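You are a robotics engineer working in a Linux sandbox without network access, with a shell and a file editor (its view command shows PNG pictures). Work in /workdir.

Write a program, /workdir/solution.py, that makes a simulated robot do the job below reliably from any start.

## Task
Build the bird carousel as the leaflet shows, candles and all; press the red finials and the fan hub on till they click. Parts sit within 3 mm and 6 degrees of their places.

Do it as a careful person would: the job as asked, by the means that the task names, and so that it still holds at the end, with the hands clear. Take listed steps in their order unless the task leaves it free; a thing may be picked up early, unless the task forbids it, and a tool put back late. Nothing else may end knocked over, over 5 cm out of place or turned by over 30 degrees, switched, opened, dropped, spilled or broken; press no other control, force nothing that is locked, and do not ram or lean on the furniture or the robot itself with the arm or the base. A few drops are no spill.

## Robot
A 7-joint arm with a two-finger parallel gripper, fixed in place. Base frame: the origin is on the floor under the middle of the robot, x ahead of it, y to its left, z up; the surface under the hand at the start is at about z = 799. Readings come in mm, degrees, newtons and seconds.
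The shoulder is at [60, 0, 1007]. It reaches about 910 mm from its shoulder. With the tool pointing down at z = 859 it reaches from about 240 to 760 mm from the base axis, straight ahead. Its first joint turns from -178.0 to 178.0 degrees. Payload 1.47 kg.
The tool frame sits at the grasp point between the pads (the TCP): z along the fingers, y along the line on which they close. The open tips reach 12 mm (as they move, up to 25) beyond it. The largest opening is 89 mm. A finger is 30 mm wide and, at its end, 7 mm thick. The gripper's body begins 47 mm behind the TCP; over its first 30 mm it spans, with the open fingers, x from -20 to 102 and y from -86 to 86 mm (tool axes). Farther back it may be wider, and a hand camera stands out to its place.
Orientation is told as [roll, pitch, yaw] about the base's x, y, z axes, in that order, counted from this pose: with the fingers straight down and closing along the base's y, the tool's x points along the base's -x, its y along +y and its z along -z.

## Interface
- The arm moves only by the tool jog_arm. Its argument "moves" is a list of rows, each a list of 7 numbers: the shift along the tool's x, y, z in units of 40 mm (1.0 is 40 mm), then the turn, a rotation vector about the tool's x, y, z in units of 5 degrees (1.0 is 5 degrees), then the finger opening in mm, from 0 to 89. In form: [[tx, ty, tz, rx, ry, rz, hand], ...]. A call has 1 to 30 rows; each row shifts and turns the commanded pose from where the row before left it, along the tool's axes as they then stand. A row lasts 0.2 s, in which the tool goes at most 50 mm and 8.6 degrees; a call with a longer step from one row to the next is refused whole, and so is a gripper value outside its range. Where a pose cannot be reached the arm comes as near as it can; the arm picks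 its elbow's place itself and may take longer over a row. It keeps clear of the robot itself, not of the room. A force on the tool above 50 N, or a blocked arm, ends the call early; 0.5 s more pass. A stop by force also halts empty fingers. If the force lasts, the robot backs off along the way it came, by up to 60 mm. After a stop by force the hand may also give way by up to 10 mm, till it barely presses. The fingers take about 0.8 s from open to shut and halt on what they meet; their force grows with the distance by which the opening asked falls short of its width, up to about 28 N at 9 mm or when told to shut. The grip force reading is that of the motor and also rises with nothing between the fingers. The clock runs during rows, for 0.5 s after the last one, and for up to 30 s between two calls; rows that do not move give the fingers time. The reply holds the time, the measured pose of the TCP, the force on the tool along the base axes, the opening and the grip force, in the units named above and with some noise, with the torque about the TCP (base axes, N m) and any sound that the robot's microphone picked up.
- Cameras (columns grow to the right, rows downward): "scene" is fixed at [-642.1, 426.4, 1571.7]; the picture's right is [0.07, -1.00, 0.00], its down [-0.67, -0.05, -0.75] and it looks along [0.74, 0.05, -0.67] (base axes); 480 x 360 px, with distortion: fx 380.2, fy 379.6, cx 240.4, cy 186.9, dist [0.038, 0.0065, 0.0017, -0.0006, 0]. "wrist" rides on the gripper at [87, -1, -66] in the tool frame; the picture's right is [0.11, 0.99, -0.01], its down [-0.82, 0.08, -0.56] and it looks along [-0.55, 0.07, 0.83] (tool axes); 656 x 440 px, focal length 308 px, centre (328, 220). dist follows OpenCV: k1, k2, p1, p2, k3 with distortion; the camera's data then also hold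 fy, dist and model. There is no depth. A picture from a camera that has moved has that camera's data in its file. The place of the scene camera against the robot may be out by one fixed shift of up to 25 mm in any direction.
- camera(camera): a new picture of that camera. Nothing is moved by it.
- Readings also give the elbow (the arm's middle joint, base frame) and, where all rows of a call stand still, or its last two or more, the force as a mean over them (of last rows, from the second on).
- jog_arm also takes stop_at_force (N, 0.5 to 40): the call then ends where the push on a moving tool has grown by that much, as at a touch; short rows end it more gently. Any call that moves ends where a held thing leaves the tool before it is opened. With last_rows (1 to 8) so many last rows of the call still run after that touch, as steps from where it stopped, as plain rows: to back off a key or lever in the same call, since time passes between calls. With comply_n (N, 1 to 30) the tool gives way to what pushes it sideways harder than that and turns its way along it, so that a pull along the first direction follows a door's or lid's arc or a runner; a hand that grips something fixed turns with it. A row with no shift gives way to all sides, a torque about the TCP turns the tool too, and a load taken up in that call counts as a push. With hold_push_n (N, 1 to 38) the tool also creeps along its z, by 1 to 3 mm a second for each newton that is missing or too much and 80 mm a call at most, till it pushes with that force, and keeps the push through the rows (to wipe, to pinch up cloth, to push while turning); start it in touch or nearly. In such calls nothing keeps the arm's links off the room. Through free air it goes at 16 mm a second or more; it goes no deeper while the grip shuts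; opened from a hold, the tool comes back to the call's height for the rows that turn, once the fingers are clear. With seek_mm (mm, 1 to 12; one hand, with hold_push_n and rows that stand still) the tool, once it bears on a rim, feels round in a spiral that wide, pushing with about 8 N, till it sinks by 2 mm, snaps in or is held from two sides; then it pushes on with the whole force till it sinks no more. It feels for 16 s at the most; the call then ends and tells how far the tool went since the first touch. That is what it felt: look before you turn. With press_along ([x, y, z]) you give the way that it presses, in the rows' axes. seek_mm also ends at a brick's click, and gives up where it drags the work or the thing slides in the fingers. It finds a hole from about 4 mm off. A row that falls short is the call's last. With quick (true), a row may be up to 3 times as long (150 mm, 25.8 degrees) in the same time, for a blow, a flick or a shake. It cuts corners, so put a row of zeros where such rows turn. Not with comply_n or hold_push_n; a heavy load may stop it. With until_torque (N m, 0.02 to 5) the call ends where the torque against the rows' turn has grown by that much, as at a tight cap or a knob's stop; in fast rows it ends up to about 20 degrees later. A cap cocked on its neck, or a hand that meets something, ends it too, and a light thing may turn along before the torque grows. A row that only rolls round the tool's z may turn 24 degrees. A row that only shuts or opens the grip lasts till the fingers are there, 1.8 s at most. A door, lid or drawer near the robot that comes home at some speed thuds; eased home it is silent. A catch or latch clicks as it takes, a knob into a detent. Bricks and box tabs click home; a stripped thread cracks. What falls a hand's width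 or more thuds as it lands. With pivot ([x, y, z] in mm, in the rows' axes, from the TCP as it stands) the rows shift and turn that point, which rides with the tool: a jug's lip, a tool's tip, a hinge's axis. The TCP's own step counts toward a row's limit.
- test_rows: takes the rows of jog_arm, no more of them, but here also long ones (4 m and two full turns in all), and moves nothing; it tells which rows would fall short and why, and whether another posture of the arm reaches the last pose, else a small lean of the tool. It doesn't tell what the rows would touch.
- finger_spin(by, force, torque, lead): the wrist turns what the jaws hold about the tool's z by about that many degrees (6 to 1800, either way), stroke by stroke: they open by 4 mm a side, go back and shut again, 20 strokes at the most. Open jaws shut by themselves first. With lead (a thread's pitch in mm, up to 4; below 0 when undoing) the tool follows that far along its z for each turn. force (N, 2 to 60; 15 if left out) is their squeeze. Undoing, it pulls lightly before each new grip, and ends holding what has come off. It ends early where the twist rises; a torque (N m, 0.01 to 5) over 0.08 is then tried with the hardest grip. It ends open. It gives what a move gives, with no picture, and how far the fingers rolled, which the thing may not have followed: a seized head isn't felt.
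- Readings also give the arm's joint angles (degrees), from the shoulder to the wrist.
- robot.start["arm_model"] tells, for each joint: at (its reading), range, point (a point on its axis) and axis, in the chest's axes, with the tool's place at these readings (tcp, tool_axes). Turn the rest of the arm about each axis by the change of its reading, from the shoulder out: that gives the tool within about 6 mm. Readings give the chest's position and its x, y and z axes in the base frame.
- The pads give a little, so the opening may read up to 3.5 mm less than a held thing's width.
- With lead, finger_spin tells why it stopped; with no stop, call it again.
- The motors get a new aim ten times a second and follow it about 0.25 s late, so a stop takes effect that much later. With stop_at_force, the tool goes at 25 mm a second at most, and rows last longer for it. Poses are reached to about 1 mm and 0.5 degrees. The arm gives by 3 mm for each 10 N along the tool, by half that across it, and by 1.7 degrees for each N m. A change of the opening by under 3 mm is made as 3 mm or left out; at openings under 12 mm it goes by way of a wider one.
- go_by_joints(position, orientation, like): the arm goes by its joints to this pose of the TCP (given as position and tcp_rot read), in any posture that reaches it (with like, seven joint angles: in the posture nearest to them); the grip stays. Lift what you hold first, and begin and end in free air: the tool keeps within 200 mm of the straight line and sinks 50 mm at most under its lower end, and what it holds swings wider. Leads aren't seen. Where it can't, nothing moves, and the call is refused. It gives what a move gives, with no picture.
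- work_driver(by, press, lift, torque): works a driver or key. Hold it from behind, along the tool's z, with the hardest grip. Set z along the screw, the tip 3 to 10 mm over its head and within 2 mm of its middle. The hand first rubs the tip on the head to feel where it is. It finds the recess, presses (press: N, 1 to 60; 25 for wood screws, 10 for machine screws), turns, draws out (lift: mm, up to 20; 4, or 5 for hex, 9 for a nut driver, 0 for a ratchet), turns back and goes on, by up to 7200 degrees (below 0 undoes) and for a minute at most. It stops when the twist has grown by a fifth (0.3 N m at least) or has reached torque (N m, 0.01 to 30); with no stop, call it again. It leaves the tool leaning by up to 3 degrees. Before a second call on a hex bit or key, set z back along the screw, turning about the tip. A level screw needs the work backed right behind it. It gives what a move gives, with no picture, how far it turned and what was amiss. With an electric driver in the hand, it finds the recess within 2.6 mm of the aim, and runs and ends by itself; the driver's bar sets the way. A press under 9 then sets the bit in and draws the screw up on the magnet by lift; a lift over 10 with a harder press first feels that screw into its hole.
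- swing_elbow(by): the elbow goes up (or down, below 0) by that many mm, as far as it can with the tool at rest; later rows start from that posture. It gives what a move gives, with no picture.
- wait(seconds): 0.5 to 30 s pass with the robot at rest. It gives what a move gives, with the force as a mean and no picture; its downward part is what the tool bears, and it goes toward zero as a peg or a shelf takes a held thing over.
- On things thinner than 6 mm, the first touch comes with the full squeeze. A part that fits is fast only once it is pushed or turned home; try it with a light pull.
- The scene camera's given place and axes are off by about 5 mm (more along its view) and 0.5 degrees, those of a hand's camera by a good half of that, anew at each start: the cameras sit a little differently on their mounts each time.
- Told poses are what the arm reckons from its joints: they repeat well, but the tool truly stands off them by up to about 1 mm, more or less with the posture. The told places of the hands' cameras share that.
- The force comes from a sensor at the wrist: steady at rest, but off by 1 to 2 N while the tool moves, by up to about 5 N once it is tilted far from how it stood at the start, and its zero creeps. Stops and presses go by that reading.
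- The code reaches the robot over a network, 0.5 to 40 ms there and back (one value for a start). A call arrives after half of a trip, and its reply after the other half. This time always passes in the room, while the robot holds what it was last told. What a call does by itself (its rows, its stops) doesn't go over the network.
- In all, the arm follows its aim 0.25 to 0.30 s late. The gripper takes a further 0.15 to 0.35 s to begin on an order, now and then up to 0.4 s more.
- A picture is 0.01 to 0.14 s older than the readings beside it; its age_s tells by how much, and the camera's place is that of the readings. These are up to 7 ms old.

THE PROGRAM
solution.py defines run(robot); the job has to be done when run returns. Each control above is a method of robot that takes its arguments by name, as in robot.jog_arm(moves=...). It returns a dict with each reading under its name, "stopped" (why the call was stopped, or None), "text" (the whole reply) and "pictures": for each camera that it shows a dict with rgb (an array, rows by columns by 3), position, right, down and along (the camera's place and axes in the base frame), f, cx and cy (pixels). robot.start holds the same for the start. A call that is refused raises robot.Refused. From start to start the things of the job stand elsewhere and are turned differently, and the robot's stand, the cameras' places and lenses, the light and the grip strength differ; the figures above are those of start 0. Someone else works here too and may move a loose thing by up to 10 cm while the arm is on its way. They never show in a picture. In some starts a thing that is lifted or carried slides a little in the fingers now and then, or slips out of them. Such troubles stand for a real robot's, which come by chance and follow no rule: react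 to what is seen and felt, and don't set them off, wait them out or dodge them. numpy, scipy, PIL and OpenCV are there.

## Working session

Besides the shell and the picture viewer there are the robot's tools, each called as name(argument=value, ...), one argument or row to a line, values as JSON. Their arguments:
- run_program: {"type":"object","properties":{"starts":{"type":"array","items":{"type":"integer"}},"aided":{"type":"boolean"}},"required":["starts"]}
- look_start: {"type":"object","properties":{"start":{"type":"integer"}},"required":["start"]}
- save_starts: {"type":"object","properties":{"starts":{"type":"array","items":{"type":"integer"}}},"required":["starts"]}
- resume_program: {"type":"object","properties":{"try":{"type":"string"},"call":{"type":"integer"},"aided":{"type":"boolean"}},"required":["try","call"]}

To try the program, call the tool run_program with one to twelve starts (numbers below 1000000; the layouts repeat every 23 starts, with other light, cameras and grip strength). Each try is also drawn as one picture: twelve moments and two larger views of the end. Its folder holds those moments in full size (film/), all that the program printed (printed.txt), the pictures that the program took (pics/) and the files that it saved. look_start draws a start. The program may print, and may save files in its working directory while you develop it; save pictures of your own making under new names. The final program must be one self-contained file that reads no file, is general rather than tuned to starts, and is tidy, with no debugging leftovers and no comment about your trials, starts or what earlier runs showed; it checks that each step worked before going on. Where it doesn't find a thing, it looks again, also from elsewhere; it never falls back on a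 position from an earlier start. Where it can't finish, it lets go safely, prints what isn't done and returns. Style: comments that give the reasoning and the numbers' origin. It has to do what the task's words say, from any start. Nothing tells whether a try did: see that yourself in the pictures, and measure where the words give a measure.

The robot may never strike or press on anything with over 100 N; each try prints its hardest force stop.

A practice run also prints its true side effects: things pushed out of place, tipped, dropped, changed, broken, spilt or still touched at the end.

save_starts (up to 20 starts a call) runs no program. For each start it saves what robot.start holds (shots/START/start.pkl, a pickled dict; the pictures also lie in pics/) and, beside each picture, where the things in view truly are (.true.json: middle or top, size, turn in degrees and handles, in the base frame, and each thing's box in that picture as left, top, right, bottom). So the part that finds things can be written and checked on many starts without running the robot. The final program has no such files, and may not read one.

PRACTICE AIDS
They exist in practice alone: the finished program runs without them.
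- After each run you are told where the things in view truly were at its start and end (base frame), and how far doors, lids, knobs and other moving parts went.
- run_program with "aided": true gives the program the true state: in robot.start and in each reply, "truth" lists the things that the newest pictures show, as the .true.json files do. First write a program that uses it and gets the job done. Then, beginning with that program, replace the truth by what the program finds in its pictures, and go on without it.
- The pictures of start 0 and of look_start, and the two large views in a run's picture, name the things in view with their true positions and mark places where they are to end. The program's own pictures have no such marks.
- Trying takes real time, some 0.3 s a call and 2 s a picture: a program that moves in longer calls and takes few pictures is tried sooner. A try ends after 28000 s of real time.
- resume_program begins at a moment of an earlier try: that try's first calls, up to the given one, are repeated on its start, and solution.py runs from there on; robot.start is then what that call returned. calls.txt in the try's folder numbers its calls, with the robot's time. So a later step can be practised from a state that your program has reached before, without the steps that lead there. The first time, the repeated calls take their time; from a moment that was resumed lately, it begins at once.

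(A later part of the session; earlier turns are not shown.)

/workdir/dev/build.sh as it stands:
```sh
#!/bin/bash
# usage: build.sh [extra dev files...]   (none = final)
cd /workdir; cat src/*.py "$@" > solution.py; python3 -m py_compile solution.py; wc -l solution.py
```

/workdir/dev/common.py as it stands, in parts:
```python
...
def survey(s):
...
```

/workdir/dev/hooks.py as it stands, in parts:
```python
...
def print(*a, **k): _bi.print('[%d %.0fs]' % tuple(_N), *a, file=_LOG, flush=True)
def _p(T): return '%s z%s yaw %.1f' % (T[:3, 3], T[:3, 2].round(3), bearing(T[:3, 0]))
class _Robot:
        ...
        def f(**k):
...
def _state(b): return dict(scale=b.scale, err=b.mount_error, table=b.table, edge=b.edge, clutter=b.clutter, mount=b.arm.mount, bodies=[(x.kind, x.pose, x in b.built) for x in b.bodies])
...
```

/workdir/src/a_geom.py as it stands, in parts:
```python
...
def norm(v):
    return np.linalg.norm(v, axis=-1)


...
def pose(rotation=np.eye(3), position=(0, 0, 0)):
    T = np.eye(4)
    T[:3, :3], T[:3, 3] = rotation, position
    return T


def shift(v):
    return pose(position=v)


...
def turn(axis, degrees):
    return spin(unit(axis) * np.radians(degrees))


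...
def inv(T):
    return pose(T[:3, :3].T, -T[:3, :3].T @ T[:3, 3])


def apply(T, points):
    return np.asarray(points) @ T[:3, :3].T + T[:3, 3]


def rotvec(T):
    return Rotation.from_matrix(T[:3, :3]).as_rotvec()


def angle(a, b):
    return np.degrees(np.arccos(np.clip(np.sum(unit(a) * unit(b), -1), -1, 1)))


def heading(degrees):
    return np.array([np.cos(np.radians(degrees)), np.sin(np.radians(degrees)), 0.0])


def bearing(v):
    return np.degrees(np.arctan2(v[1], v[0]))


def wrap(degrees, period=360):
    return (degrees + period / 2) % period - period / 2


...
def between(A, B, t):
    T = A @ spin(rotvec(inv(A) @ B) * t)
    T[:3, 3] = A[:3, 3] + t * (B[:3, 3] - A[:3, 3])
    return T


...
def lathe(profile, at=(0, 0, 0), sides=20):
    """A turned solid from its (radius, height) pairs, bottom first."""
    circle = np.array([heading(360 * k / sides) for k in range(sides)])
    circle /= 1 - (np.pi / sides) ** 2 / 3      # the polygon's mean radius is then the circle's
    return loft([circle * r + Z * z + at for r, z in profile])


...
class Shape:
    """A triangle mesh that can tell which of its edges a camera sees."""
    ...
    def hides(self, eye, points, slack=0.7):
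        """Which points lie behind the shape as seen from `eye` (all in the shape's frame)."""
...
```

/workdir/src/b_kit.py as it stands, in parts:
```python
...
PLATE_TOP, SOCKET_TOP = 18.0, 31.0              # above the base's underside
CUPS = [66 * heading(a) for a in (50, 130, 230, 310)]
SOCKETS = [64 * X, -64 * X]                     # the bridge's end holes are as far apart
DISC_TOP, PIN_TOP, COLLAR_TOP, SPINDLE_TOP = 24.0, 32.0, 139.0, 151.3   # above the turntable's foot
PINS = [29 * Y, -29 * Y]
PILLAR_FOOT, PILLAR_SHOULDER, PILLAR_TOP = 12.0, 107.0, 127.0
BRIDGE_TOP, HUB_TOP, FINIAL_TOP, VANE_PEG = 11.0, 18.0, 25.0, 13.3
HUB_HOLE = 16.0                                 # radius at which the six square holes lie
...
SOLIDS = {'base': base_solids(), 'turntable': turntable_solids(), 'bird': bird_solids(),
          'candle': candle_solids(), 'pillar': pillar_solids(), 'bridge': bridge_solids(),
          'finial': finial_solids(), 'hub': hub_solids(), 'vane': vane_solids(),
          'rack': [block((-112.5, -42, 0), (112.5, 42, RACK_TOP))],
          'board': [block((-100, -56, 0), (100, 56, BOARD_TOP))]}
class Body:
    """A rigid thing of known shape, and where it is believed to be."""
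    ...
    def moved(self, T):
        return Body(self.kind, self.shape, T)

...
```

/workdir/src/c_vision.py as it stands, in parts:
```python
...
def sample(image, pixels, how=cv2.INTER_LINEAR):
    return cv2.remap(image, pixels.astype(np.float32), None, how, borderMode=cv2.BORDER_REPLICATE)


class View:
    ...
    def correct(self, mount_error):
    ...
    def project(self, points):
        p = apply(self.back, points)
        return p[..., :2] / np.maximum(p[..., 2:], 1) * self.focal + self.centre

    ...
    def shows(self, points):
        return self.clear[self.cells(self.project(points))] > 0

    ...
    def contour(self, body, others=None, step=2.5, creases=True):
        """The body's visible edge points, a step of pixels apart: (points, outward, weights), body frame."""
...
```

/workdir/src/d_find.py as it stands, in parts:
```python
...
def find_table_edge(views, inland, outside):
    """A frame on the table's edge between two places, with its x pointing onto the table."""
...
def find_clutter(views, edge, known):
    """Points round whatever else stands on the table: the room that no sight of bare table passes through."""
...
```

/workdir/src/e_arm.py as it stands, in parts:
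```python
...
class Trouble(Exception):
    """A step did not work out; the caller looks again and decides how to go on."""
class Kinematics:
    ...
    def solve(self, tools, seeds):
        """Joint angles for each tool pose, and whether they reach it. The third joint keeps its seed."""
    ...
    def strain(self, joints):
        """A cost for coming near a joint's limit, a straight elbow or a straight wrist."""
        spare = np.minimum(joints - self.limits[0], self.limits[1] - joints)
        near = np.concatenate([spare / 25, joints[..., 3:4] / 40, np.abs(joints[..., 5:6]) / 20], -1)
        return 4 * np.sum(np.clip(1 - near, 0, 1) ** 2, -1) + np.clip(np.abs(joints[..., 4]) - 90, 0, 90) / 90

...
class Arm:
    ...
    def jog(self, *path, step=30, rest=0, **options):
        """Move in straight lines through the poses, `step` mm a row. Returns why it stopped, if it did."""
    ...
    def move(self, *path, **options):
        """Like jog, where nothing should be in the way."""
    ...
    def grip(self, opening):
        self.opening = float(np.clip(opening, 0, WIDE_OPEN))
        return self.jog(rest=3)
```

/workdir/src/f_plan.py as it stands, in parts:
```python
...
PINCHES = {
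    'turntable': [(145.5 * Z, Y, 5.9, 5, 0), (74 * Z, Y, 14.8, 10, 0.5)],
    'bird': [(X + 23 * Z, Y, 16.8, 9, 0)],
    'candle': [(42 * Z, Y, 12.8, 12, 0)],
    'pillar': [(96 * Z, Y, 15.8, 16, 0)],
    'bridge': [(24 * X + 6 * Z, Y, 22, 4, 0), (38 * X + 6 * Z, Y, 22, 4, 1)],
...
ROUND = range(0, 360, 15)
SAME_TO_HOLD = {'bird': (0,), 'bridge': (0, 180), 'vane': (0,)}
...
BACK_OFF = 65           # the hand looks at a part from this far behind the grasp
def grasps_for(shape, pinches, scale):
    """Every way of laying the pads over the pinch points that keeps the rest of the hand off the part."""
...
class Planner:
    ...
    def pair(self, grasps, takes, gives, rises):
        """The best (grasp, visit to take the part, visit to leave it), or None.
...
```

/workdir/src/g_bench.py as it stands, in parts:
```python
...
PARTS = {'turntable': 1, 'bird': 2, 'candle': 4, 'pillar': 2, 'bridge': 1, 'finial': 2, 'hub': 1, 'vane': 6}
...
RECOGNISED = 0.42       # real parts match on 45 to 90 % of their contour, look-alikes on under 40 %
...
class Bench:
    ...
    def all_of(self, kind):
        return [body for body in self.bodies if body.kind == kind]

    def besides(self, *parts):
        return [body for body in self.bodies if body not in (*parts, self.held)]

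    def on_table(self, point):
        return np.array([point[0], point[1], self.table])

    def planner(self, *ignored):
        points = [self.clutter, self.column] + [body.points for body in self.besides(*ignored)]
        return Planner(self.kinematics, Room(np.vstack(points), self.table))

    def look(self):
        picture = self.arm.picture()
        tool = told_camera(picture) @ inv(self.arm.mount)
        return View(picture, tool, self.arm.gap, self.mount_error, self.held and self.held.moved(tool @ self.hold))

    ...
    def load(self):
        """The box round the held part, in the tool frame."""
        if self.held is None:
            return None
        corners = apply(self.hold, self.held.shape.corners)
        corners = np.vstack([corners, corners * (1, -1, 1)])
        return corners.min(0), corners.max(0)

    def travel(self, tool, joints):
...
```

run_program(
  starts=[1,7,16,20],
  aided=true,
)

```text
start 1: the program ran to its end; ended at 60 s after 52 calls; force stops 0; side effects: none; picture: runs/011_start1/film.png
truly, at the start (base frame, mm): carousel turntable middle [671.0, 99.0, 889.0], turned 132.0 degrees; little blue bird middle [293.0, 238.0, 828.0], turned 157.0 degrees; little blue bird middle [620.0, 288.0, 828.0], turned 114.0 degrees; turned pillar middle [548.0, 263.0, 881.0], turned -9.0 degrees; turned pillar middle [589.0, 230.0, 881.0], turned 151.0 degrees; bridge bar middle [438.0, 103.0, 813.0], turned -43.0 degrees; fan vane middle [30.0, 494.0, 814.0], turned 96.0 degrees; fan vane middle [120.0, 564.0, 830.0], turned 149.0 degrees; fan vane middle [160.0, 631.0, 830.0], turned 149.0 degrees; fan vane middle [403.0, 482.0, 819.0], turned 121.0 degrees; fan vane middle [226.0, 502.0, 830.0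], turned -31.0 degrees; fan vane middle [265.0, 569.0, 830.0], turned -31.0 degrees; little red candle middle [516.0, 223.0, 843.0], turned 126.0 degrees; little red candle middle [556.0, 190.0, 843.0], turned 75.0 degrees; little red candle middle [596.0, 157.0, 843.0], turned 47.0 degrees; little red candle middle [629.0, 197.0, 843.0], turned 16.0 degrees
truly, at the end (base frame, mm): carousel turntable middle [671.0, 99.0, 889.0], turned 132.0 degrees; little blue bird middle [293.0, 238.0, 828.0], turned 157.0 degrees; little blue bird middle [620.0, 288.0, 828.0], turned 114.0 degrees; turned pillar middle [548.0, 263.0, 881.0], turned -9.0 degrees; turned pillar middle [589.0, 230.0, 881.0], turned 151.0 degrees; bridge bar middle [438.0, 103.0, 813.0], turned -43.0 degrees; fan vane middle [30.0, 494.0, 814.0], turned 96.0 degrees; fan vane middle [120.0, 564.0, 830.0], turned 149.0 degrees; fan vane middle [160.0, 631.0, 830.0], turned 149.0 degrees; fan vane middle [403.0, 482.0, 819.0], turned 121.0 degrees; fan vane middle [226.0, 502.0, 830.0], turned -31.0 degrees; fan vane middle [265.0, 569.0, 830.0], turned -31.0 degrees; little red candle middle [516.0, 223.0, 843.0], turned 126.0 degrees; little red candle middle [556.0, 190.0, 843.0], turned 75.0 degrees; little red candle middle [596.0, 157.0, 843.0], turned 47.0 degrees; little red candle middle [629.0, 197.0, 843.0], turned 16.0 degrees

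start 7: the program ran to its end; ended at 61 s after 54 calls; force stops 0; side effects: none; picture: runs/011_start7/film.png
truly, at the start (base frame, mm): carousel turntable middle [424.0, 158.0, 873.0], turned -133.0 degrees; little blue bird middle [615.0, 214.0, 825.0], turned 180.0 degrees; little blue bird middle [721.0, 77.0, 825.0], turned -140.0 degrees; turned pillar middle [541.0, 168.0, 871.0], turned 95.0 degrees; turned pillar middle [572.0, 135.0, 871.0], turned 38.0 degrees; bridge bar middle [451.0, 47.0, 812.0], turned 124.0 degrees; fan vane middle [90.0, 318.0, 813.0], turned 119.0 degrees; fan vane middle [174.0, 526.0, 827.0], turned 130.0 degrees; fan vane middle [140.0, 358.0, 827.0], turned -50.0 degrees; fan vane middle [191.0, 402.0, 827.0], turned -50.0 degrees; fan vane middle [273.0, 460.0, 813.0], turned 53.0 degrees; little red candle middle [509.0, 137.0, 838.0], turned -130.0 degrees; little red candle middle [539.0, 104.0, 838.0], turned 58.0 degrees; little red candle middle [570.0, 72.0, 838.0], turned 33.0 degrees; little red candle middle [602.0, 102.0, 838.0], turned -164.0 degrees; red finial middle [687.0, 179.0, 816.0], turned -45.0 degrees
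truly, at the end (base frame, mm): carousel turntable middle [424.0, 158.0, 873.0], turned -133.0 degrees; little blue bird middle [615.0, 214.0, 825.0], turned 180.0 degrees; little blue bird middle [721.0, 77.0, 825.0], turned -140.0 degrees; turned pillar middle [541.0, 168.0, 871.0], turned 95.0 degrees; turned pillar middle [572.0, 135.0, 871.0], turned 38.0 degrees; bridge bar middle [451.0, 47.0, 812.0], turned 124.0 degrees; fan vane middle [90.0, 318.0, 813.0], turned 119.0 degrees; fan vane middle [123.0, 483.0, 827.0], turned 130.0 degrees; fan vane middle [140.0, 358.0, 827.0], turned -50.0 degrees; fan vane middle [191.0, 402.0, 827.0], turned -50.0 degrees; fan vane middle [273.0, 460.0, 813.0], turned 53.0 degrees; little red candle middle [509.0, 137.0, 838.0], turned -130.0 degrees; little red candle middle [539.0, 104.0, 838.0], turned 58.0 degrees; little red candle middle [570.0, 72.0, 838.0], turned 33.0 degrees; little red candle middle [602.0, 102.0, 838.0], turned -164.0 degrees; red finial middle [687.0, 179.0, 816.0], turned -45.0 degrees

start 16: the program ran to its end; ended at 59 s after 51 calls; force stops 0; side effects: none; picture: runs/011_start16/film.png
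truly, at the start (base frame, mm): carousel turntable middle [469.0, 150.0, 894.0], turned 9.0 degrees; little blue bird middle [451.0, 14.0, 829.0], turned 104.0 degrees; little blue bird middle [694.0, 186.0, 829.0], turned -107.0 degrees; turned pillar middle [535.0, 85.0, 881.0], turned -88.0 degrees; turned pillar middle [559.0, 41.0, 881.0], turned -153.0 degrees; bridge bar middle [631.0, -127.0, 815.0], turned 53.0 degrees; fan vane middle [104.0, 320.0, 816.0], turned -63.0 degrees; fan vane middle [152.0, 451.0, 831.0], turned 134.0 degrees; fan vane middle [196.0, 536.0, 816.0], turned 33.0 degrees; fan vane middle [182.0, 313.0, 831.0], turned -46.0 degrees; fan vane middle [236.0, 366.0, 831.0], turned -46.0 degrees; fan vane middle [290.0, 418.0, 831.0], turned -46.0 degrees; little red candle middle [491.0, 60.0, 844.0], turned -142.0 degrees; little red candle middle [515.0, 16.0, 844.0], turned -40.0 degrees; little red candle middle [540.0, -28.0, 844.0], turned 153.0 degrees; little red candle middle [584.0, -3.0, 844.0], turned -2.0 degrees
truly, at the end (base frame, mm): carousel turntable middle [469.0, 150.0, 894.0], turned 9.0 degrees; little blue bird middle [451.0, 14.0, 829.0], turned 104.0 degrees; little blue bird middle [694.0, 186.0, 829.0], turned -107.0 degrees; turned pillar middle [535.0, 85.0, 881.0], turned -88.0 degrees; turned pillar middle [559.0, 41.0, 881.0], turned -153.0 degrees; bridge bar middle [631.0, -127.0, 815.0], turned 53.0 degrees; fan vane middle [104.0, 320.0, 816.0], turned -63.0 degrees; fan vane middle [152.0, 451.0, 831.0], turned 134.0 degrees; fan vane middle [196.0, 536.0, 816.0], turned 33.0 degrees; fan vane middle [182.0, 313.0, 831.0], turned -46.0 degrees; fan vane middle [236.0, 366.0, 831.0], turned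 -46.0 degrees; fan vane middle [290.0, 418.0, 831.0], turned -46.0 degrees; little red candle middle [491.0, 60.0, 844.0], turned -142.0 degrees; little red candle middle [515.0, 16.0, 844.0], turned -40.0 degrees; little red candle middle [540.0, -28.0, 844.0], turned 153.0 degrees; little red candle middle [584.0, -3.0, 844.0], turned -2.0 degrees

start 20: the program ran to its end; ended at 60 s after 53 calls; force stops 0; side effects: none; picture: runs/011_start20/film.png
truly, at the start (base frame, mm): carousel turntable middle [525.0, 112.0, 872.0], turned -18.0 degrees; little blue bird middle [591.0, -100.0, 811.0], turned 131.0 degrees; little blue bird middle [480.0, 293.0, 811.0], turned 165.0 degrees; turned pillar middle [600.0, 67.0, 860.0], turned -151.0 degrees; turned pillar middle [632.0, 33.0, 860.0], turned -133.0 degrees; bridge bar middle [446.0, 37.0, 798.0], turned 114.0 degrees; fan vane middle [151.0, 372.0, 813.0], turned 138.0 degrees; fan vane middle [199.0, 425.0, 813.0], turned 138.0 degrees; fan vane middle [279.0, 506.0, 799.0], turned -41.0 degrees; fan vane middle [214.0, 305.0, 814.0], turned 0.0 degrees; fan vane middle [281.0, 350.0, 813.0], turned -42.0 degrees; fan vane middle [329.0, 402.0, 813.0], turned -42.0 degrees; little red candle middle [565.0, 35.0, 825.0], turned 109.0 degrees; little red candle middle [598.0, 1.0, 825.0], turned 127.0 degrees; little red candle middle [630.0, -34.0, 825.0], turned -60.0 degrees; little red candle middle [664.0, -1.0, 825.0], turned 161.0 degrees
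truly, at the end (base frame, mm): carousel turntable middle [525.0, 112.0, 872.0], turned -18.0 degrees; little blue bird middle [591.0, -100.0, 811.0], turned 131.0 degrees; little blue bird middle [480.0, 293.0, 811.0], turned 165.0 degrees; turned pillar middle [600.0, 67.0, 860.0], turned -151.0 degrees; turned pillar middle [632.0, 33.0, 860.0], turned -133.0 degrees; bridge bar middle [446.0, 37.0, 798.0], turned 114.0 degrees; fan vane middle [151.0, 372.0, 813.0], turned 138.0 degrees; fan vane middle [199.0, 425.0, 813.0], turned 138.0 degrees; fan vane middle [279.0, 506.0, 799.0], turned -41.0 degrees; fan vane middle [214.0, 305.0, 814.0], turned 0.0 degrees; fan vane middle [281.0, 350.0, 813.0], turned -42.0 degrees; fan vane middle [329.0, 402.0, 813.0], turned -42.0 degrees; little red candle middle [565.0, 35.0, 825.0], turned 109.0 degrees; little red candle middle [598.0, 1.0, 825.0], turned 127.0 degrees; little red candle middle [630.0, -34.0, 825.0], turned -60.0 degrees; little red candle middle [664.0, -1.0, 825.0], turned 161.0 degrees
```

```bash
cd /workdir && cat runs/011_start*/log.txt | cut -c1-700
```

```text
[28 28s] calibrate 6 [328.87 368.24 801.84] z[0. 0. 1.] yaw 135.5 scale 1.0815 [-1.25 -1.24  0.05] [-0.19 -0.27  0.03] match 0.62
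[52 60s] calibrate 10 [328.5  368.47 807.13] z[0. 0. 1.] yaw 135.5 scale 1.0803 [-1.57 -1.03 -5.4 ] [-0.17 -0.29  0.05] match 0.57
[52 60s] [('base', 0), ('turntable', np.float64(0.79)), ('bird', np.float64(0.78)), ('bird', np.float64(0.73)), ('candle', np.float64(0.59)), ('candle', np.float64(0.57)), ('candle', np.float64(0.56)), ('candle', np.float64(0.5)), ('pillar', np.float64(0.66)), ('pillar', np.float64(0.65)), ('bridge', np.float64(0.83)), ('finial', np.float64(0.77)), ('finial', np.float64(0.72)), ('hub', np.float64(0.81)), ('vane', np.float64(0.83)), ('vane', np.float64(0.83)), ('vane', np.float64(0.8)), ('vane', np.float64(0.79)), ('vane', np.float64(0.73)), ('vane', np.float64(0.7)), ('rack', np.float64(0.63)), ('board', np.float64(0.53))] 22
[52 60s] real 103.3670642375946 cpu 31.614763962
[27 25s] calibrate 6 [353.02 263.17 812.69] z[0. 0. 1.] yaw 135.0 scale 1.0531 [-3.16 -0.35 -0.27] [ 0.11 -0.07 -0.04] match 0.59
[51 59s] calibrate 10 [352.44 262.42 809.79] z[0. 0. 1.] yaw 135.0 scale 1.0513 [-2.53  1.19  3.67] [ 0.17 -0.11  0.01] match 0.58
[51 59s] [('base', 0), ('turntable', np.float64(0.77)), ('bird', np.float64(0.74)), ('bird', np.float64(0.71)), ('candle', np.float64(0.59)), ('candle', np.float64(0.56)), ('candle', np.float64(0.55)), ('candle', np.float64(0.53)), ('pillar', np.float64(0.62)), ('pillar', np.float64(0.61)), ('bridge', np.float64(0.84)), ('finial', np.float64(0.77)), ('finial', np.float64(0.74)), ('hub', np.float64(0.84)), ('vane', np.float64(0.83)), ('vane', np.float64(0.83)), ('vane', np.float64(0.81)), ('vane', np.float64(0.76)), ('vane', np.float64(0.74)), ('vane', np.float64(0.69)), ('rack', np.float64(0.59)), ('board', np.float64(0.69))] 22
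[51 59s] real 102.10480856895447 cpu 31.168023955
[28 27s] calibrate 6 [377.79 232.65 791.97] z[0. 0. 1.] yaw 128.8 scale 0.9853 [-0.64  1.58  0.34] [-0.05 -0.07  0.19] match 0.61
[53 60s] calibrate 10 [378.44 233.77 791.99] z[0. 0. 1.] yaw 128.7 scale 0.9882 [-1.18  0.33 -0.83] [-0.03 -0.06  0.22] match 0.59
[53 60s] [('base', 0), ('turntable', np.float64(0.74)), ('bird', np.float64(0.73)), ('bird', np.float64(0.72)), ('candle', np.float64(0.61)), ('candle', np.float64(0.59)), ('candle', np.float64(0.59)), ('candle', np.float64(0.57)), ('pillar', np.float64(0.67)), ('pillar', np.float64(0.63)), ('bridge', np.float64(0.83)), ('finial', np.float64(0.77)), ('finial', np.float64(0.77)), ('hub', np.float64(0.73)), ('vane', np.float64(0.85)), ('vane', np.float64(0.82)), ('vane', np.float64(0.8)), ('vane', np.float64(0.8)), ('vane', np.float64(0.79)), ('vane', np.float64(0.79)), ('rack', np.float64(0.62)), ('board', np.float64(0.62))] 22
[53 60s] real 101.78042769432068 cpu 31.120516873
[29 28s] calibrate 6 [360.61 291.55 800.29] z[0. 0. 1.] yaw 104.3 scale 0.9326 [-1.05 -1.45 -0.34] [ 0.04 -0.26 -0.1 ] match 0.59
[54 61s] calibrate 10 [360.57 292.02 807.26] z[0. 0. 1.] yaw 104.3 scale 0.9328 [-1.38 -1.61 -7.39] [ 0.06 -0.26 -0.1 ] match 0.61
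[54 61s] [('base', 0), ('turntable', np.float64(0.76)), ('bird', np.float64(0.74)), ('bird', np.float64(0.73)), ('candle', np.float64(0.6)), ('candle', np.float64(0.56)), ('candle', np.float64(0.56)), ('candle', np.float64(0.54)), ('pillar', np.float64(0.71)), ('pillar', np.float64(0.65)), ('bridge', np.float64(0.8)), ('finial', np.float64(0.79)), ('finial', np.float64(0.75)), ('hub', np.float64(0.87)), ('vane', np.float64(0.87)), ('vane', np.float64(0.86)), ('vane', np.float64(0.83)), ('vane', np.float64(0.81)), ('vane', np.float64(0.77)), ('vane', np.float64(0.76)), ('board', np.float64(0.67))] 21
[54 61s] real 102.18748831748962 cpu 30.344657905
```

```bash
cd /workdir && cat > src/h_job.py <<'E'


# ---------------------------------------------------------------------------------------------
# The job
# ---------------------------------------------------------------------------------------------

# For each kind: what it goes on, its places there, and how far it slides from the first touch to home.
SEATS = {
    'turntable': ('base', [shift(PLATE_TOP * Z)], SOCKET_TOP - PLATE_TOP),
    'bird': ('turntable', [shift(at + DISC_TOP * Z) @ turn(Z, bearing(at) + 90) for at in PINS], PIN_TOP - DISC_TOP),
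    'candle': ('base', [shift(at + PLATE_TOP * Z) for at in CUPS], SOCKET_TOP - PLATE_TOP),
    'pillar': ('base', [shift(at + (SOCKET_TOP - PILLAR_FOOT) * Z) for at in SOCKETS], PILLAR_FOOT),
    'bridge': ('base', [shift((SOCKET_TOP - PILLAR_FOOT + PILLAR_SHOULDER) * Z)], 43.3),
    'finial': ('pillar', [shift((PILLAR_SHOULDER + BRIDGE_TOP) * Z)], PILLAR_TOP - PILLAR_SHOULDER - BRIDGE_TOP),
    'hub': ('turntable', [shift(COLLAR_TOP * Z)], SPINDLE_TOP - COLLAR_TOP),
    'vane': ('hub', [turn(Z, 60 * k) @ shift((HUB_HOLE, 0, HUB_TOP)) for k in range(6)], VANE_PEG)}


class Job(Bench):
    def free_seats(self, kind):
        """(parent, pose on it) of the places that no part of this kind has taken yet."""
        on, places, _ = SEATS[kind]
        taken = [body.pose[:3, 3] for body in self.built if body.kind == kind]
        return [(parent, place) for parent in self.built if parent.kind == on for place in places
                if all(norm((parent.pose @ place)[:3, 3] - point) > 8 for point in taken)]

    def takes(self, part, grasp):
        turns = [turn(Z, yaw) for yaw in SAME_TO_HOLD.get(part.kind, ROUND)]
        return [(0, T @ grasp.pose, part.pose @ T @ grasp.pose) for T in turns]

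    def gives(self, kind, tool_on_part, exact):
        options = []
        for (parent, place), yaw in itertools.product(self.free_seats(kind), SAME_TO_HOLD.get(kind, ROUND)):
            seat = place @ turn(Z, yaw)
            unlike = exact and yaw % {'turntable': 180, 'hub': 60}.get(kind, 1) > 0
            short = 4 * (kind == 'finial')
            options.append((5 * unlike, (parent, seat), shift(short * Z) @ parent.pose @ seat @ tool_on_part))
        return options

    def rises(self, kind):
        return 45, SEATS[kind][2] * self.scale + 35

    def plan(self, part):
        grasps = grasps_for(part.shape, PINCHES[part.kind], self.scale)
        return self.planner(part).pair(grasps, lambda grasp: self.takes(part, grasp),
                                       lambda grasp: self.gives(part.kind, grasp.pose, False), self.rises(part.kind))

    def come_to(self, tool, joints):
        """Go to a pose by way of one beside it; the two pictures together tell depth."""
        room, options = self.planner().room, []
        for offset in ((0, 70, -25), (0, -70, -25), (0, 80, -70), (0, -80, -70), (-60, 0, -50), (0, 0, -50)):
            beside = tool @ shift(offset)
            solved, reached = self.kinematics.solve([beside], joints)
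            spare = min(room.spare(between(tool, beside, t), self.arm.opening, self.load()) for t in (0.3, 0.6, 1))
            if reached[0] and spare > 0.8 and np.abs(solved[0] - joints).max() < 50:
                options.append((self.kinematics.strain(solved[0]) + len(options) / 4 - beside[2, 3] / 200, beside, solved[0]))
        if not options:
            self.travel(tool, joints)
            return [self.look()]
        self.travel(*min(options, key=lambda option: option[0])[1:])
        first = self.look()
        self.arm.move(tool, rest=1)
        return [first, self.look()]

    def refit(self, body, views):
        lean = {'vane': 5, 'turntable': 3, 'pillar': 1, 'candle': 1}.get(body.kind, 0.2)
        rise = 3 if body.kind == 'vane' else 0.3
        T, match = fit(body, views, self.besides(body), (4, 4, rise, lean, lean, 8), reaches=(8, 5, 3, 2, 1.3, 1, 1))
        if match > RECOGNISED:
            body.pose = T
        return match > RECOGNISED

    def find_pins(self, turntable, views):
        """Turn the turntable's pose so that its pins lie on the two opposite spots that differ most from the disc."""
        circle = apply(turntable.pose, [(29 * heading(a + 90) + (DISC_TOP + 4) * Z) * self.scale for a in range(360)])
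        odd = np.zeros(360)
        for view in views:
            colours = sample(view.lab, view.project(circle)[None])[0]
            clear = view.shows(circle)
            for body in self.besides(turntable) + [Body('spindle', Shape([lathe([(10, 0), (10, 90), (6, 155)])], self.scale), turntable.pose)]:
                clear &= ~body.hides(view.eye, circle)
            odd += np.minimum(norm(colours - ndimage.median_filter(colours, (45, 1), mode='wrap')), 20) * clear
        turntable.pose = turntable.pose @ turn(Z, np.argmax(ndimage.gaussian_filter(odd[:180] + odd[180:], 3, mode='wrap')))

    def refit_carousel(self, views, parent):
        before = self.base.pose
        self.refit(self.base, views)
        for body in self.built[1:]:
            body.pose = self.base.pose @ inv(before) @ body.pose
        if parent is not self.base:
            self.refit(parent, views)

    def refit_held(self, view):
        part = self.held.moved(view.tool @ self.hold)
        pads = view.tool @ shift(15 * Z)
        front, view.in_front = view.in_front, view.in_front[:1]
        T, match = fit(part, [view], [], (0.4, 0.3, 0.2, 0.3, 1, 1), pads, (8, 5, 3, 2, 1.3, 1, 1))
        view.in_front = front
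        self.hold = inv(view.tool) @ T

    def take(self, part):
        arm = self.arm
        grasp, visit, _ = self.plan(part)
        arm.opening = visit.opening
        views = self.come_to(visit.stops[1], visit.joints[1])
        if not self.refit(part, views):
            raise Trouble('not there')
        if part.kind == 'turntable':
            self.find_pins(part, views)
            grasp, visit, _ = self.plan(part)
            self.travel(visit.stops[1], visit.joints[1])
            self.refit(part, [self.look()] + views)
        tool = part.pose @ visit.choice
        if arm.jog(tool, step=5, stop_at_force=6):
            raise Trouble('touched')
        arm.grip(grasp.width - 10)
        self.held, self.hold = part, inv(arm.tool) @ part.pose
        print('took', part.kind, 'gap', arm.gap, 'width %.1f' % grasp.width, 'off', (inv(tool) @ arm.tool)[:3, 3])
        arm.move(shift(20 * Z) @ arm.tool, shift(45 * Z) @ arm.tool, step=8, rest=1)
        self.refit_held(self.look())

    def lower(self, goal, entry):
        """Slide the held part down to the pose `goal`, which it begins to enter `entry` mm higher."""
        arm = self.arm
        tool = goal @ inv(self.hold)
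        pattern = [0 * X] + [0.7 * heading(a) for a in range(0, 360, 60)] + [1.3 * heading(a) for a in range(0, 360, 30)]
        for offset in pattern:
            aim = shift(offset) @ tool
            if offset is pattern[0]:
                arm.move(shift((entry + 7) * Z) @ aim)
                arm.move(shift((entry + 3) * Z) @ aim, step=2)
            else:
                arm.move(shift(Z * (aim[2, 3] + entry + 5 - arm.tool[2, 3])) @ arm.tool, shift((entry + 2) * Z) @ aim, step=3)
            e0 = (arm.tool - aim)[:3, 3]
            stopped = arm.jog(shift(-2 * Z) @ aim, step=1.2, stop_at_force=3)
            left = arm.tool[2, 3] - tool[2, 3]
            print('lower', offset[:2], 'before', e0, 'after', (arm.tool - aim)[:3, 3], 'entry %.1f' % entry, bool(stopped), arm.force)
            if left < entry - 2.5:
                return left
        raise Trouble('no hole')

    def give(self, part):
        arm = self.arm
        width = arm.gap + 2
        visit = self.planner().visit(self.gives(part.kind, inv(self.hold), True), width + np.array([4, 8]), self.rises(part.kind)[1])
        parent, seat = visit.choice
        views = self.come_to(visit.stops[2], visit.joints[2])
        self.refit_held(views[-1])
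        self.refit_carousel(views, parent)
        entry = SEATS[part.kind][2] * self.scale
        if part.kind == 'bridge':
            for body in self.all_of('turntable') + self.all_of('pillar'):
                self.refit(body, views)
            tops = [apply(body.pose, PILLAR_TOP * self.scale * Z) for body in self.all_of('pillar')]
            tip = apply(self.all_of('turntable')[0].pose, (SPINDLE_TOP - 6) * self.scale * Z)
            goal = parent.pose @ seat
            print('bridge', tip - goal[:3, 3], np.mean(tops, 0) - goal[:3, 3], wrap(bearing(tops[0] - tops[1]) - bearing(goal[:3, 0]), 180), norm(tops[0] - tops[1]) / self.scale)
            self.lower(shift((tip - goal[:3, 3]) * (1, 1, 0) + 26 * self.scale * Z) @ goal, entry - 26 * self.scale)
            entry = 20 * self.scale
        left = self.lower(parent.pose @ seat, entry)
        if left > 1.2 or part.kind in ('hub', 'finial'):
            for force in (10, 25, 38):
                z, clicks = arm.tool[2, 3], arm.clicks
                stopped = arm.jog(shift(-(left + force / 2.2) * Z) @ arm.tool, step=1.5, stop_at_force=force)
                left += arm.tool[2, 3] - z
                print('push', force, bool(stopped), 'left %.1f' % left, arm.force)
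                if arm.clicks > clicks or (left < 1.2 and part.kind not in ('hub', 'finial')):
                    break
        self.refit_held(self.look())
        part.pose = parent.pose @ seat
        arm.grip(visit.opening)
        self.held = None
        self.built.append(part)
        arm.move(arm.tool @ shift(-BACK_OFF * Z), step=15, rest=1)
        self.refit(part, [self.look()])

    def build(self):
        self.survey()
        for kind in PARTS:
            for part in self.all_of(kind):
                self.take(part)
                self.give(part)
E
cat >> dev/hooks.py <<'E'
def _bgr(lab): return np.clip(cv2.cvtColor(lab.astype(np.float32), cv2.COLOR_Lab2BGR) * 255, 0, 255).astype(np.uint8)
def _overlay(view, body, others, text, size=300):
    uv = view.project(apply(body.pose, view.contour(body, others)[0])); U = uv
    if len(uv) < 2: uv = np.array([[0, 0], [656, 440.]])
    c = (uv.min(0) + uv.max(0)) / 2; h = np.ptp(uv, axis=0).max() / 2 + 25; k = size / 2 / h
    M = -np.array([[k, 0, size / 2 - k * c[0]], [0, k, size / 2 - k * c[1]]]); M[:, 2] += size
    im = cv2.warpAffine(_bgr(view.lab), M, (size, size), flags=cv2.INTER_CUBIC)
    for p in U @ M[:, :2].T + M[:, 2]: cv2.circle(im, tuple(int(round(a * 16)) for a in p), 8, (0, 255, 0), -1, cv2.LINE_AA, 4)
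    cv2.putText(im, text, (3, 14), 0, 0.45, (0, 0, 0), 3); cv2.putText(im, text, (3, 14), 0, 0.45, (255, 255, 255), 1)
    return im
import sys as _sys
_fit = fit; _IMS = []
def fit(body, views, others, *a, **k):
    T, m = _fit(body, views, others, *a, **k)
    who = _sys._getframe(1).f_code.co_name
    if who != 'search':
        D = T @ inv(body.pose); d = apply(D, body.middle) - body.middle; r = np.degrees(rotvec(D))
        if 'held' in who: d = d @ views[0].tool[:3, :3]; r = r @ views[0].tool[:3, :3]
        print('  ', who, body.kind, 'm %.2f' % m, 'd', d, 'r', r, '->', _p(T))
        for v in views[-2:]: _IMS.append((_N[0], body.kind, cv2.imencode('.jpg', _overlay(v, body.moved(T), others, '%d %s %s %.2f' % (_N[0], who, body.kind, m)))[1]))
    return T, m
_pair = Planner.pair
def _pair2(s, *a):
    t = _time.process_time(); r = _pair(s, *a)
    if r: print('PLAN %.1fs' % (_time.process_time() - t), 'grasp', _p(r[0].pose), 'costs %.1f %.1f %.1f' % (r[0].cost, r[1].cost, r[2].cost), 'lean %.0f %.0f' % (angle(r[1].tool[:3, 2], -Z), angle(r[2].tool[:3, 2], -Z)), 'open %.0f' % (r[1].opening - r[0].width), r[1].joints[0].round(), r[2].joints[0].round())
    else: print('PLAN none %.1fs' % (_time.process_time() - t))
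    return r
Planner.pair = _pair2
E
cat > dev/x_run.py <<'E'
def run(robot):
    r=_Robot(robot); b=Job(r)
    try: b.build()
    except Exception: print(_tb.format_exc())
    print('real',_time.time()-_T0,'cpu',_time.process_time())
    _pk.dump(_state(b),open('state.pkl','wb')); _pk.dump(r.calls,open('calls.pkl','wb')); _pk.dump(_IMS,open('ims.pkl','wb'))
E
cat > dev/t_plan.py <<'E'
exec(open('/workdir/dev/common.py').read())
cv2.setNumThreads(1)
def job_for(s):
    d=pickle.load(open(f'shots/{s}/start.pkl','rb'))
    class R: start=d; camera=lambda s,**k:d
    b=Job(R()); views,th=survey(s); sc,err,L=pickle.load(open(f'tmp/found{s}.pkl','rb'))
    for v in views: v.correct(err)
    b.scale=sc; b.shapes={k:Shape(v,sc) for k,v in SOLIDS.items()}; b.bodies=[Body(a,b.shapes[a],T) for a,T in L]; b.base=b.bodies[0]; b.built=[b.base]; b.table=b.base.pose[2,3]
    b.edge=find_table_edge(views,b.base.pose[:3,3],b.on_table(b.kinematics.shoulder)); b.clutter=find_clutter(views,b.edge,b.bodies); b.overview=views
    return b
if __name__=='__main__':
  for s in map(int,sys.argv[1:]):
    b=job_for(s); line=''; t0=time.time()
    for k in PARTS:
        line+=' | '+k[:3]
        for p in b.all_of(k):
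            t=time.time(); r=b.plan(p); t=time.time()-t
            if r:
                line+=' %.1f(%.0f,%.0f)'%(r[0].cost+r[1].cost+r[2].cost,angle(r[1].tool[:3,2],-Z),angle(r[2].tool[:3,2],-Z)); par,seat=r[2].choice
            else: line+=' NONE[%.0f]'%angle(p.pose[:3,2],Z); par,seat=b.free_seats(k)[0]
            if t>4: line+='<%.0fs>'%t
            p.pose=par.pose@seat; b.built.append(p)
    print(s,'%.0fs'%(time.time()-t0),line,flush=True)
E
timeout 550 python3 dev/t_plan.py 0 3
```

```text
0 53s  | tur 0.1(0,0) | bir 3.7(30,30) 5.5(30,30) | can 0.6(15,15)<5s> 0.4(15,15) 0.2(15,15) 1.3(15,15) | pil 0.0(0,0) 0.0(0,0) | bri 1.1(1,0) | fin 4.8(47,45)<17s> 4.5(52,45)<9s> | hub 0.6(0,0) | van 2.6(25,0) 0.8(1,0) 3.1(39,30) 3.7(1,0) 3.5(1,0) 3.3(1,0)
3 63s  | tur 0.0(0,0) | bir NONE[0] 8.5(30,30) | can 0.2(15,15) 0.4(15,15) 0.6(15,15) 0.4(15,15) | pil 0.1(0,0) 0.1(0,0) | bri 1.4(0,0) | fin NONE[90]<25s> NONE[90]<14s> | hub 0.1(0,0) | van 1.0(1,0) 1.0(1,0) 1.0(0,0) NONE[36] 2.1(2,0) 2.2(2,0)
```

```bash
cd /workdir && dev/build.sh dev/hooks.py dev/x_run.py
```

```text
1481 solution.py
```

run_program(
  starts=[0,22],
  aided=true,
)

```text
start 0: the program ran to its end; ended at 270 s after 183 calls; force stops 0; side effects: carousel candle1 is still touched; picture: runs/012_start0/film.png
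truly, at the start (base frame, mm): carousel turntable middle [662.0, 262.0, 869.0], turned 67.0 degrees; little blue bird middle [595.0, 49.0, 817.0], turned 48.0 degrees; little blue bird middle [497.0, -47.0, 817.0], turned -32.0 degrees; turned pillar middle [495.0, 187.0, 863.0], turned -178.0 degrees; turned pillar middle [525.0, 154.0, 863.0], turned -35.0 degrees; bridge bar middle [371.0, 41.0, 804.0], turned -43.0 degrees; fan vane middle [22.0, 454.0, 819.0], turned 138.0 degrees; fan vane middle [67.0, 504.0, 819.0], turned 138.0 degrees; fan vane middle [112.0, 554.0, 819.0], turned 138.0 degrees; fan vane middle [77.0, 362.0, 814.0], turned 0.0 degrees; fan vane middle [146.0, 434.0, 819.0], turned -42.0 degrees; fan vane middle [223.0, 432.0, 805.0], turned 61.0 degrees; little red candle middle [462.0, 158.0, 830.0], turned -119.0 degrees; little red candle middle [492.0, 124.0, 830.0], turned 21.0 degrees; little red candle middle [521.0, 91.0, 830.0], turned 58.0 degrees; little red candle middle [555.0, 120.0, 830.0], turned 87.0 degrees
truly, at the end (base frame, mm): carousel turntable middle [257.0, 277.0, 887.0], turned 167.0 degrees; little blue bird middle [251.0, 251.0, 857.0], turned -14.0 degrees; little blue bird middle [263.0, 304.0, 857.0], turned 166.0 degrees; turned pillar middle [495.0, 187.0, 863.0], turned -178.0 degrees; turned pillar middle [525.0, 154.0, 863.0], turned -35.0 degrees; bridge bar middle [371.0, 41.0, 804.0], turned -43.0 degrees; fan vane middle [22.0, 454.0, 819.0], turned 138.0 degrees; fan vane middle [67.0, 504.0, 819.0], turned 138.0 degrees; fan vane middle [112.0, 554.0, 819.0], turned 138.0 degrees; fan vane middle [77.0, 362.0, 814.0], turned 0.0 degrees; fan vane middle [146.0, 434.0, 819.0], turned -42.0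 degrees; fan vane middle [223.0, 432.0, 805.0], turned 61.0 degrees; little red candle middle [462.0, 158.0, 830.0], turned -119.0 degrees; little red candle middle [232.0, 338.0, 855.0], turned -69.0 degrees; little red candle middle [521.0, 91.0, 830.0], turned 58.0 degrees; little red candle middle [555.0, 120.0, 830.0], turned 87.0 degrees

start 22: the program ran to its end; ended at 165 s after 114 calls; force stops 0; side effects: the hand isn't clear of carousel bird0; picture: runs/012_start22/film.png
truly, at the start (base frame, mm): carousel turntable middle [437.0, -20.0, 876.0], turned 126.0 degrees; little blue bird middle [573.0, 38.0, 824.0], turned 97.0 degrees; little blue bird middle [554.0, -67.0, 824.0], turned 119.0 degrees; turned pillar middle [511.0, 170.0, 870.0], turned -136.0 degrees; turned pillar middle [538.0, 134.0, 870.0], turned -128.0 degrees; bridge bar middle [318.0, 72.0, 811.0], turned -21.0 degrees; fan vane middle [50.0, 421.0, 826.0], turned 131.0 degrees; fan vane middle [100.0, 465.0, 826.0], turned 131.0 degrees; fan vane middle [150.0, 509.0, 826.0], turned 131.0 degrees; fan vane middle [120.0, 342.0, 826.0], turned -49.0 degrees; fan vane middle [170.0, 386.0, 826.0], turned -49.0 degrees; fan vane middle [220.0, 430.0, 826.0], turned -49.0 degrees; little red candle middle [476.0, 143.0, 837.0], turned -70.0 degrees; little red candle middle [502.0, 107.0, 837.0], turned 138.0 degrees; little red candle middle [529.0, 71.0, 837.0], turned 77.0 degrees; little red candle middle [565.0, 98.0, 837.0], turned 90.0 degrees
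truly, at the end (base frame, mm): carousel turntable middle [294.0, 291.0, 894.0], turned 103.0 degrees; little blue bird middle [574.0, 51.0, 824.0], turned 94.0 degrees; little blue bird middle [321.0, 297.0, 864.0], turned 103.0 degrees; turned pillar middle [511.0, 170.0, 870.0], turned -136.0 degrees; turned pillar middle [538.0, 134.0, 870.0], turned -128.0 degrees; bridge bar middle [318.0, 72.0, 811.0], turned -21.0 degrees; fan vane middle [50.0, 421.0, 826.0], turned 131.0 degrees; fan vane middle [100.0, 465.0, 826.0], turned 131.0 degrees; fan vane middle [150.0, 509.0, 826.0], turned 131.0 degrees; fan vane middle [120.0, 342.0, 826.0], turned -49.0 degrees; fan vane middle [170.0, 386.0, 826.0], turned -49.0 degrees; fan vane middle [220.0, 430.0, 826.0], turned -49.0 degrees; little red candle middle [476.0, 143.0, 837.0], turned -70.0 degrees; little red candle middle [502.0, 107.0, 837.0], turned 138.0 degrees; little red candle middle [529.0, 71.0, 837.0], turned 77.0 degrees; little red candle middle [565.0, 98.0, 837.0], turned 90.0 degrees
```

```bash
cd /workdir; cat runs/012_start0/log.txt | cut -c1-200
```

```text
[27 25s] calibrate 6 [255.76 276.53 797.61] z[0. 0. 1.] yaw 162.3 scale 0.9304 [ 0.11 -3.48  0.07] [0.08 0.09 0.12] match 0.54
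[52 57s] calibrate 10 [256.43 276.82 799.21] z[0. 0. 1.] yaw 162.3 scale 0.9321 [ 0.82 -3.72 -2.5 ] [0.15 0.05 0.16] match 0.58
[52 57s] PLAN 0.8s grasp [  0.    0.  155.4] z[ 0.  0. -1.] yaw 180.0 costs 0.0 0.1 0.0 lean 0 0 open 18 [  24.   40.    0.   62.    0.   78. -153.] [ 55. -26.   0. 141.   0.  65.  72.]
[57 82s]    refit turntable m 0.71 d [-0.09  0.09 -0.22] r [-0.01 -0.02 -0.7 ] -> [661.75 262.56 798.51] z[-0. -0.  1.] yaw -3.9
[57 82s] PLAN 0.8s grasp [  0.    0.  155.4] z[ 0.  0. -1.] yaw 180.0 costs 0.0 0.0 0.0 lean 0 0 open 18 [ 24.  40.   0.  62.   0.  78. 136.] [ 55. -26.   0. 141.   0.  65.  72.]
[60 91s]    refit turntable m 0.78 d [ 0.05 -0.04 -0.23] r [0.04 0.02 0.16] -> [661.78 262.57 798.28] z[-0. -0.  1.] yaw 67.3
[62 96s] took turntable gap 5.6 width 5.5 off [ 0.37  0.49 -0.62]
[64 98s]    refit_held turntable m 0.76 d [ 0.04  0.46 -0.02] r [0.12 0.17 0.05] -> [661.9  262.67 843.32] z[-0.  0.  1.] yaw 67.2
[70 105s]    refit_held turntable m 0.69 d [0.52 0.55 0.14] r [-0.32  0.22 -0.65] -> [256.26 276.64 863.83] z[0. 0. 1.] yaw 163.2
[70 105s]    refit base m 0.81 d [-0.11 -0.04  0.03] r [-0.04  0.08  0.  ] -> [256.3  276.77 799.24] z[0. 0. 1.] yaw 162.3
[73 111s] lower [0. 0.] before [-0.01  0.21 15.12] after [ 0.19  0.21 -0.58] entry 12.1 False [ 0.5 -0.1 -0.4]
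[74 111s]    refit_held turntable m 0.70 d [0.24 0.65 0.04] r [-0.51  0.14 -0.57] -> [256.56 276.88 816.87] z[0. 0. 1.] yaw 162.7
[77 114s]    refit turntable m 0.71 d [ 0.19  0.17 -0.14] r [ 0.13 -0.03  6.27] -> [256.55 277.09 817.09] z[ 0. -0.  1.] yaw 168.6
[77 114s] PLAN 0.9s grasp [17.34  0.   35.85] z[-0.5   0.   -0.87] yaw 0.0 costs 1.0 0.4 3.5 lean 30 30 open 18 [ 14.  44.   0.  75. -17.  87. -30.] [ 35.  -5.   0. 139.  23.  69.  34.]
[82 120s]    refit bird m 0.60 d [ 0.61  0.26 -0.05] r [ 0.06 -0.05  0.03] -> [594.37  49.09 799.43] z[0. 0. 1.] yaw 48.3
[84 125s] took bird gap 15.6 width 15.7 off [ 0.83 -0.01 -0.24]
[86 127s]    refit_held bird m 0.59 d [0.24 0.19 0.12] r [-0.03  0.62 -0.2 ] -> [594.42  50.08 844.48] z[-0.   -0.01  1.  ] yaw 48.5
[92 134s]    refit_held bird m 0.55 d [-0.07  0.05 -0.  ] r [ 0.04  0.14 -0.24] -> [250.01 249.93 884.  ] z[ 0.   -0.01  1.  ] yaw -11.2
[92 134s]    refit base m 0.83 d [ 0.2  -0.12  0.01] r [0.01 0.   0.  ] -> [256.49 276.64 799.24] z[0. 0. 1.] yaw 162.3
[92 134s]    refit turntable m 0.80 d [-0.31  0.   -0.36] r [-0.15 -0.16  0.14] -> [256.64 276.78 816.74] z[-0.  0.  1.] yaw 168.7
[95 138s] lower [0. 0.] before [ 0.34 -0.54 10.91] after [ 0.54 -0.44  6.81] entry 7.5 True [ 0.4 -0.1 -0.2]
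[97 141s] lower [0.7 0. ] before [-0.46  0.46  9.71] after [-0.36  0.56 -2.29] entry 7.5 False [ 0.5 -0.3  0.1]
[98 141s]    refit_held bird m 0.57 d [0.03 0.08 0.04] r [-0.1  -0.02 -0.11] -> [251.35 249.09 838.62] z[-0. -0.  1.] yaw -11.3
[101 145s]    refit bird m 0.68 d [ 2.66  1.05 -0.09] r [ 0.01 -0.06 -0.13] -> [253.59 249.43 840.68] z[-0.  0.  1.] yaw -11.4
[101 145s] PLAN 0.6s grasp [19.59  0.   39.75] z[-0.5   0.   -0.87] yaw 0.0 costs 2.9 0.4 1.9 lean 30 30 open 18 [-12.  29.   0.  99.  10.  81.  15.] [ 74. -14.   0. 151. -41.  49. -66.]
[108 152s]    refit bird m 0.71 d [0.4  0.1  0.04] r [-0.01 -0.09 -0.16] -> [496.35 -47.07 799.15] z[-0.  0.  1.] yaw -31.4
[110 158s] took bird gap 14.0 width 15.7 off [ 0.1   1.52 -0.85]
[112 160s]    refit_held bird m 0.39 d [0.31 1.01 0.1 ] r [-0.18  0.31 -0.44] -> [496.48 -47.22 844.09] z[-0.  0.  1.] yaw -31.0
[119 168s]    refit_held bird m 0.55 d [-0.01  0.51 -0.02] r [ 0.09 -0.06 -0.53] -> [262.08 305.21 883.01] z[-0.01  0.01  1.  ] yaw 168.7
[119 168s]    refit base m 0.86 d [-0.22  0.02 -0.32] r [ 0.08  0.   -0.02] -> [256.28 276.69 798.92] z[ 0. -0.  1.] yaw 162.3
[119 168s]    refit turntable m 0.85 d [ 0.09 -0.5  -0.05] r [ 0.12  0.25 -0.31] -> [256.2  276.45 816.38] z[ 0. -0.  1.] yaw 168.4
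[122 172s] lower [0. 0.] before [ 0.43  0.12 11.15] after [-0.17 -0.08  6.35] entry 7.5 True [ 0.2 -0.1 -0.3]
[124 177s] lower [0.7 0. ] before [-0.37  0.32 10.35] after [ 0.23 -0.08 -1.75] entry 7.5 False [0.2 0.  0. ]
[125 177s]    refit_held bird m 0.64 d [ 0.03  0.13 -0.01] r [ 0.21  0.02 -0.52] -> [262.76 304.25 838.41] z[0.01 0.   1.  ] yaw 168.4
[128 180s]    refit bird m 0.69 d [-1.58 -0.34 -0.12] r [ 0.02  0.03 -1.67] -> [260.52 304.45 840.31] z[ 0. -0.  1.] yaw 166.7
[128 180s] PLAN 3.3s grasp [-3.39  0.   51.81] z[ 0.26  0.   -0.97] yaw 180.0 costs 0.0 0.3 0.1 lean 16 15 open 18 [ 15.  -2.   0. 144.  17.  25. 139.] [ 70.  -4.   0. 138. -16.  54. -52.]
[134 193s]    refit candle m 0.54 d [ 0.44 -0.06 -0.25] r [-0.21 -0.56  2.78] -> [492.13 124.75 803.28] z[-0.01 -0.01  1.  ] yaw -1.5
[136 198s] took candle gap 12.0 width 11.9 off [-0.5   0.11  0.08]
[138 201s]    refit_held candle m 0.74 d [0.5  0.17 0.07] r [ 0.08  0.62 -0.22] -> [491.1  124.45 847.79] z[-0.01  0.    1.  ] yaw -1.2
[144 210s]    refit_held candle m 0.78 d [0.04 0.04 0.09] r [ 0.01 -0.28 -0.05] -> [231.08 337.41 864.63] z[-0.  0.  1.] yaw -92.7
[144 210s]    refit base m 0.83 d [0.14 0.08 0.  ] r [ 0.04 -0.05  0.01] -> [256.43 276.78 798.92] z[ 0. -0.  1.] yaw 162.3
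[147 214s] lower [0. 0.] before [ 0.47  0.26 14.42] after [ 0.57  0.56 11.02] entry 12.1 True [ 0.2 -0.1  0. ]
[149 217s] lower [0.7 0. ] before [-0.03 -0.84 14.42] after [-0.03 -0.44 11.12] entry 12.1 True [ 0.2 -0.2  0.1]
[151 220s] lower [0.35 0.61] before [ 0.42 -0.14 14.52] after [ 0.32  0.36 11.02] entry 12.1 True [0.2 0.1 0.3]
[153 223s] lower [-0.35  0.61] before [-0.48 -0.14 13.92] after [-0.48  0.06 11.22] entry 12.1 True [0.4 0.  0.1]
[155 226s] lower [-0.7  0. ] before [-0.13 -0.84 14.42] after [-0.03 -0.44 11.02] entry 12.1 True [0.2 0.  0. ]
[157 229s] lower [-0.35 -0.61] before [ 0.52  0.07 14.42] after [ 0.52  0.47 10.92] entry 12.1 True [ 0.2 -0.1  0.2]
[159 233s] lower [ 0.35 -0.61] before [-0.28 -0.03 14.22] after [-0.38 -0.13 10.82] entry 12.1 True [0.4 0.2 0.1]
[161 236s] lower [1.3 0. ] before [-0.53  0.16 14.42] after [-0.43  0.36 11.02] entry 12.1 True [ 0.3 -0.1  0.1]
[163 239s] lower [1.13 0.65] before [ 0.14 -0.69 14.12] after [ 0.34  0.21 11.22] entry 12.1 True [ 0.1  0.  -0.1]
[165 242s] lower [0.65 1.13] before [-0.28 -0.66 13.42] after [ 0.12 -0.26 11.02] entry 12.1 True [ 0.3 -0.1  0.3]
[167 245s] lower [0.  1.3] before [-0.43 -0.74 14.42] after [-0.13 -0.24 11.02] entry 12.1 True [0.2 0.2 0. ]
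[169 248s] lower [-0.65  1.13] before [ 0.02  0.34 14.52] after [ 0.12  0.74 10.92] entry 12.1 True [-0.1  0.   0.1]
[171 252s] lower [-1.13  0.65] before [-0.41 -0.59 14.52] after [-0.21 -0.19 10.82] entry 12.1 True [ 0.1 -0.1  0. ]
[173 255s] lower [-1.3  0. ] before [ 0.47  0.46 14.32] after [ 0.17 -0.24 10.92] entry 12.1 True [ 0.1 -0.1  0.4]
[175 258s] lower [-1.13 -0.65] before [ 0.29  0.31 14.22] after [-0.21  0.71 11.12] entry 12.1 True [ 0.  -0.1  0.2]
[177 261s] lower [-0.65 -1.13] before [-0.28 -0.21 14.32] after [ 0.22 -0.51 10.92] entry 12.1 True [0.  0.  0.1]
[179 264s] lower [-0.  -1.3] before [-0.23  0.06 14.52] after [-0.03  0.46 10.92] entry 12.1 True [0. 0. 0.]
[181 267s] lower [ 0.65 -1.13] before [ 0.52 -0.61 14.22] after [ 0.32 -0.41 11.12] entry 12.1 True [0.2 0.  0.1]
[183 270s] lower [ 1.13 -0.65] before [-0.66 -0.09 14.22] after [-0.66  0.61 10.92] entry 12.1 True [ 0.  -0.1  0. ]
[183 270s] Traceback (most recent call last):
  File "solution.py", line 1478, in run
    try: b.build()
         ~~~~~~~^^
  File "solution.py", line 1421, in build
    self.give(part)
    ~~~~~~~~~^^^^^^
  File "solution.py", line 1399, in give
    left = self.lower(parent.pose @ seat, entry)
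  File "solution.py", line 1379, in lower
    raise Trouble('no hole')
<run_path>.Trouble: no hole

[183 270s] real 263.7983248233795 cpu 38.636190528
```

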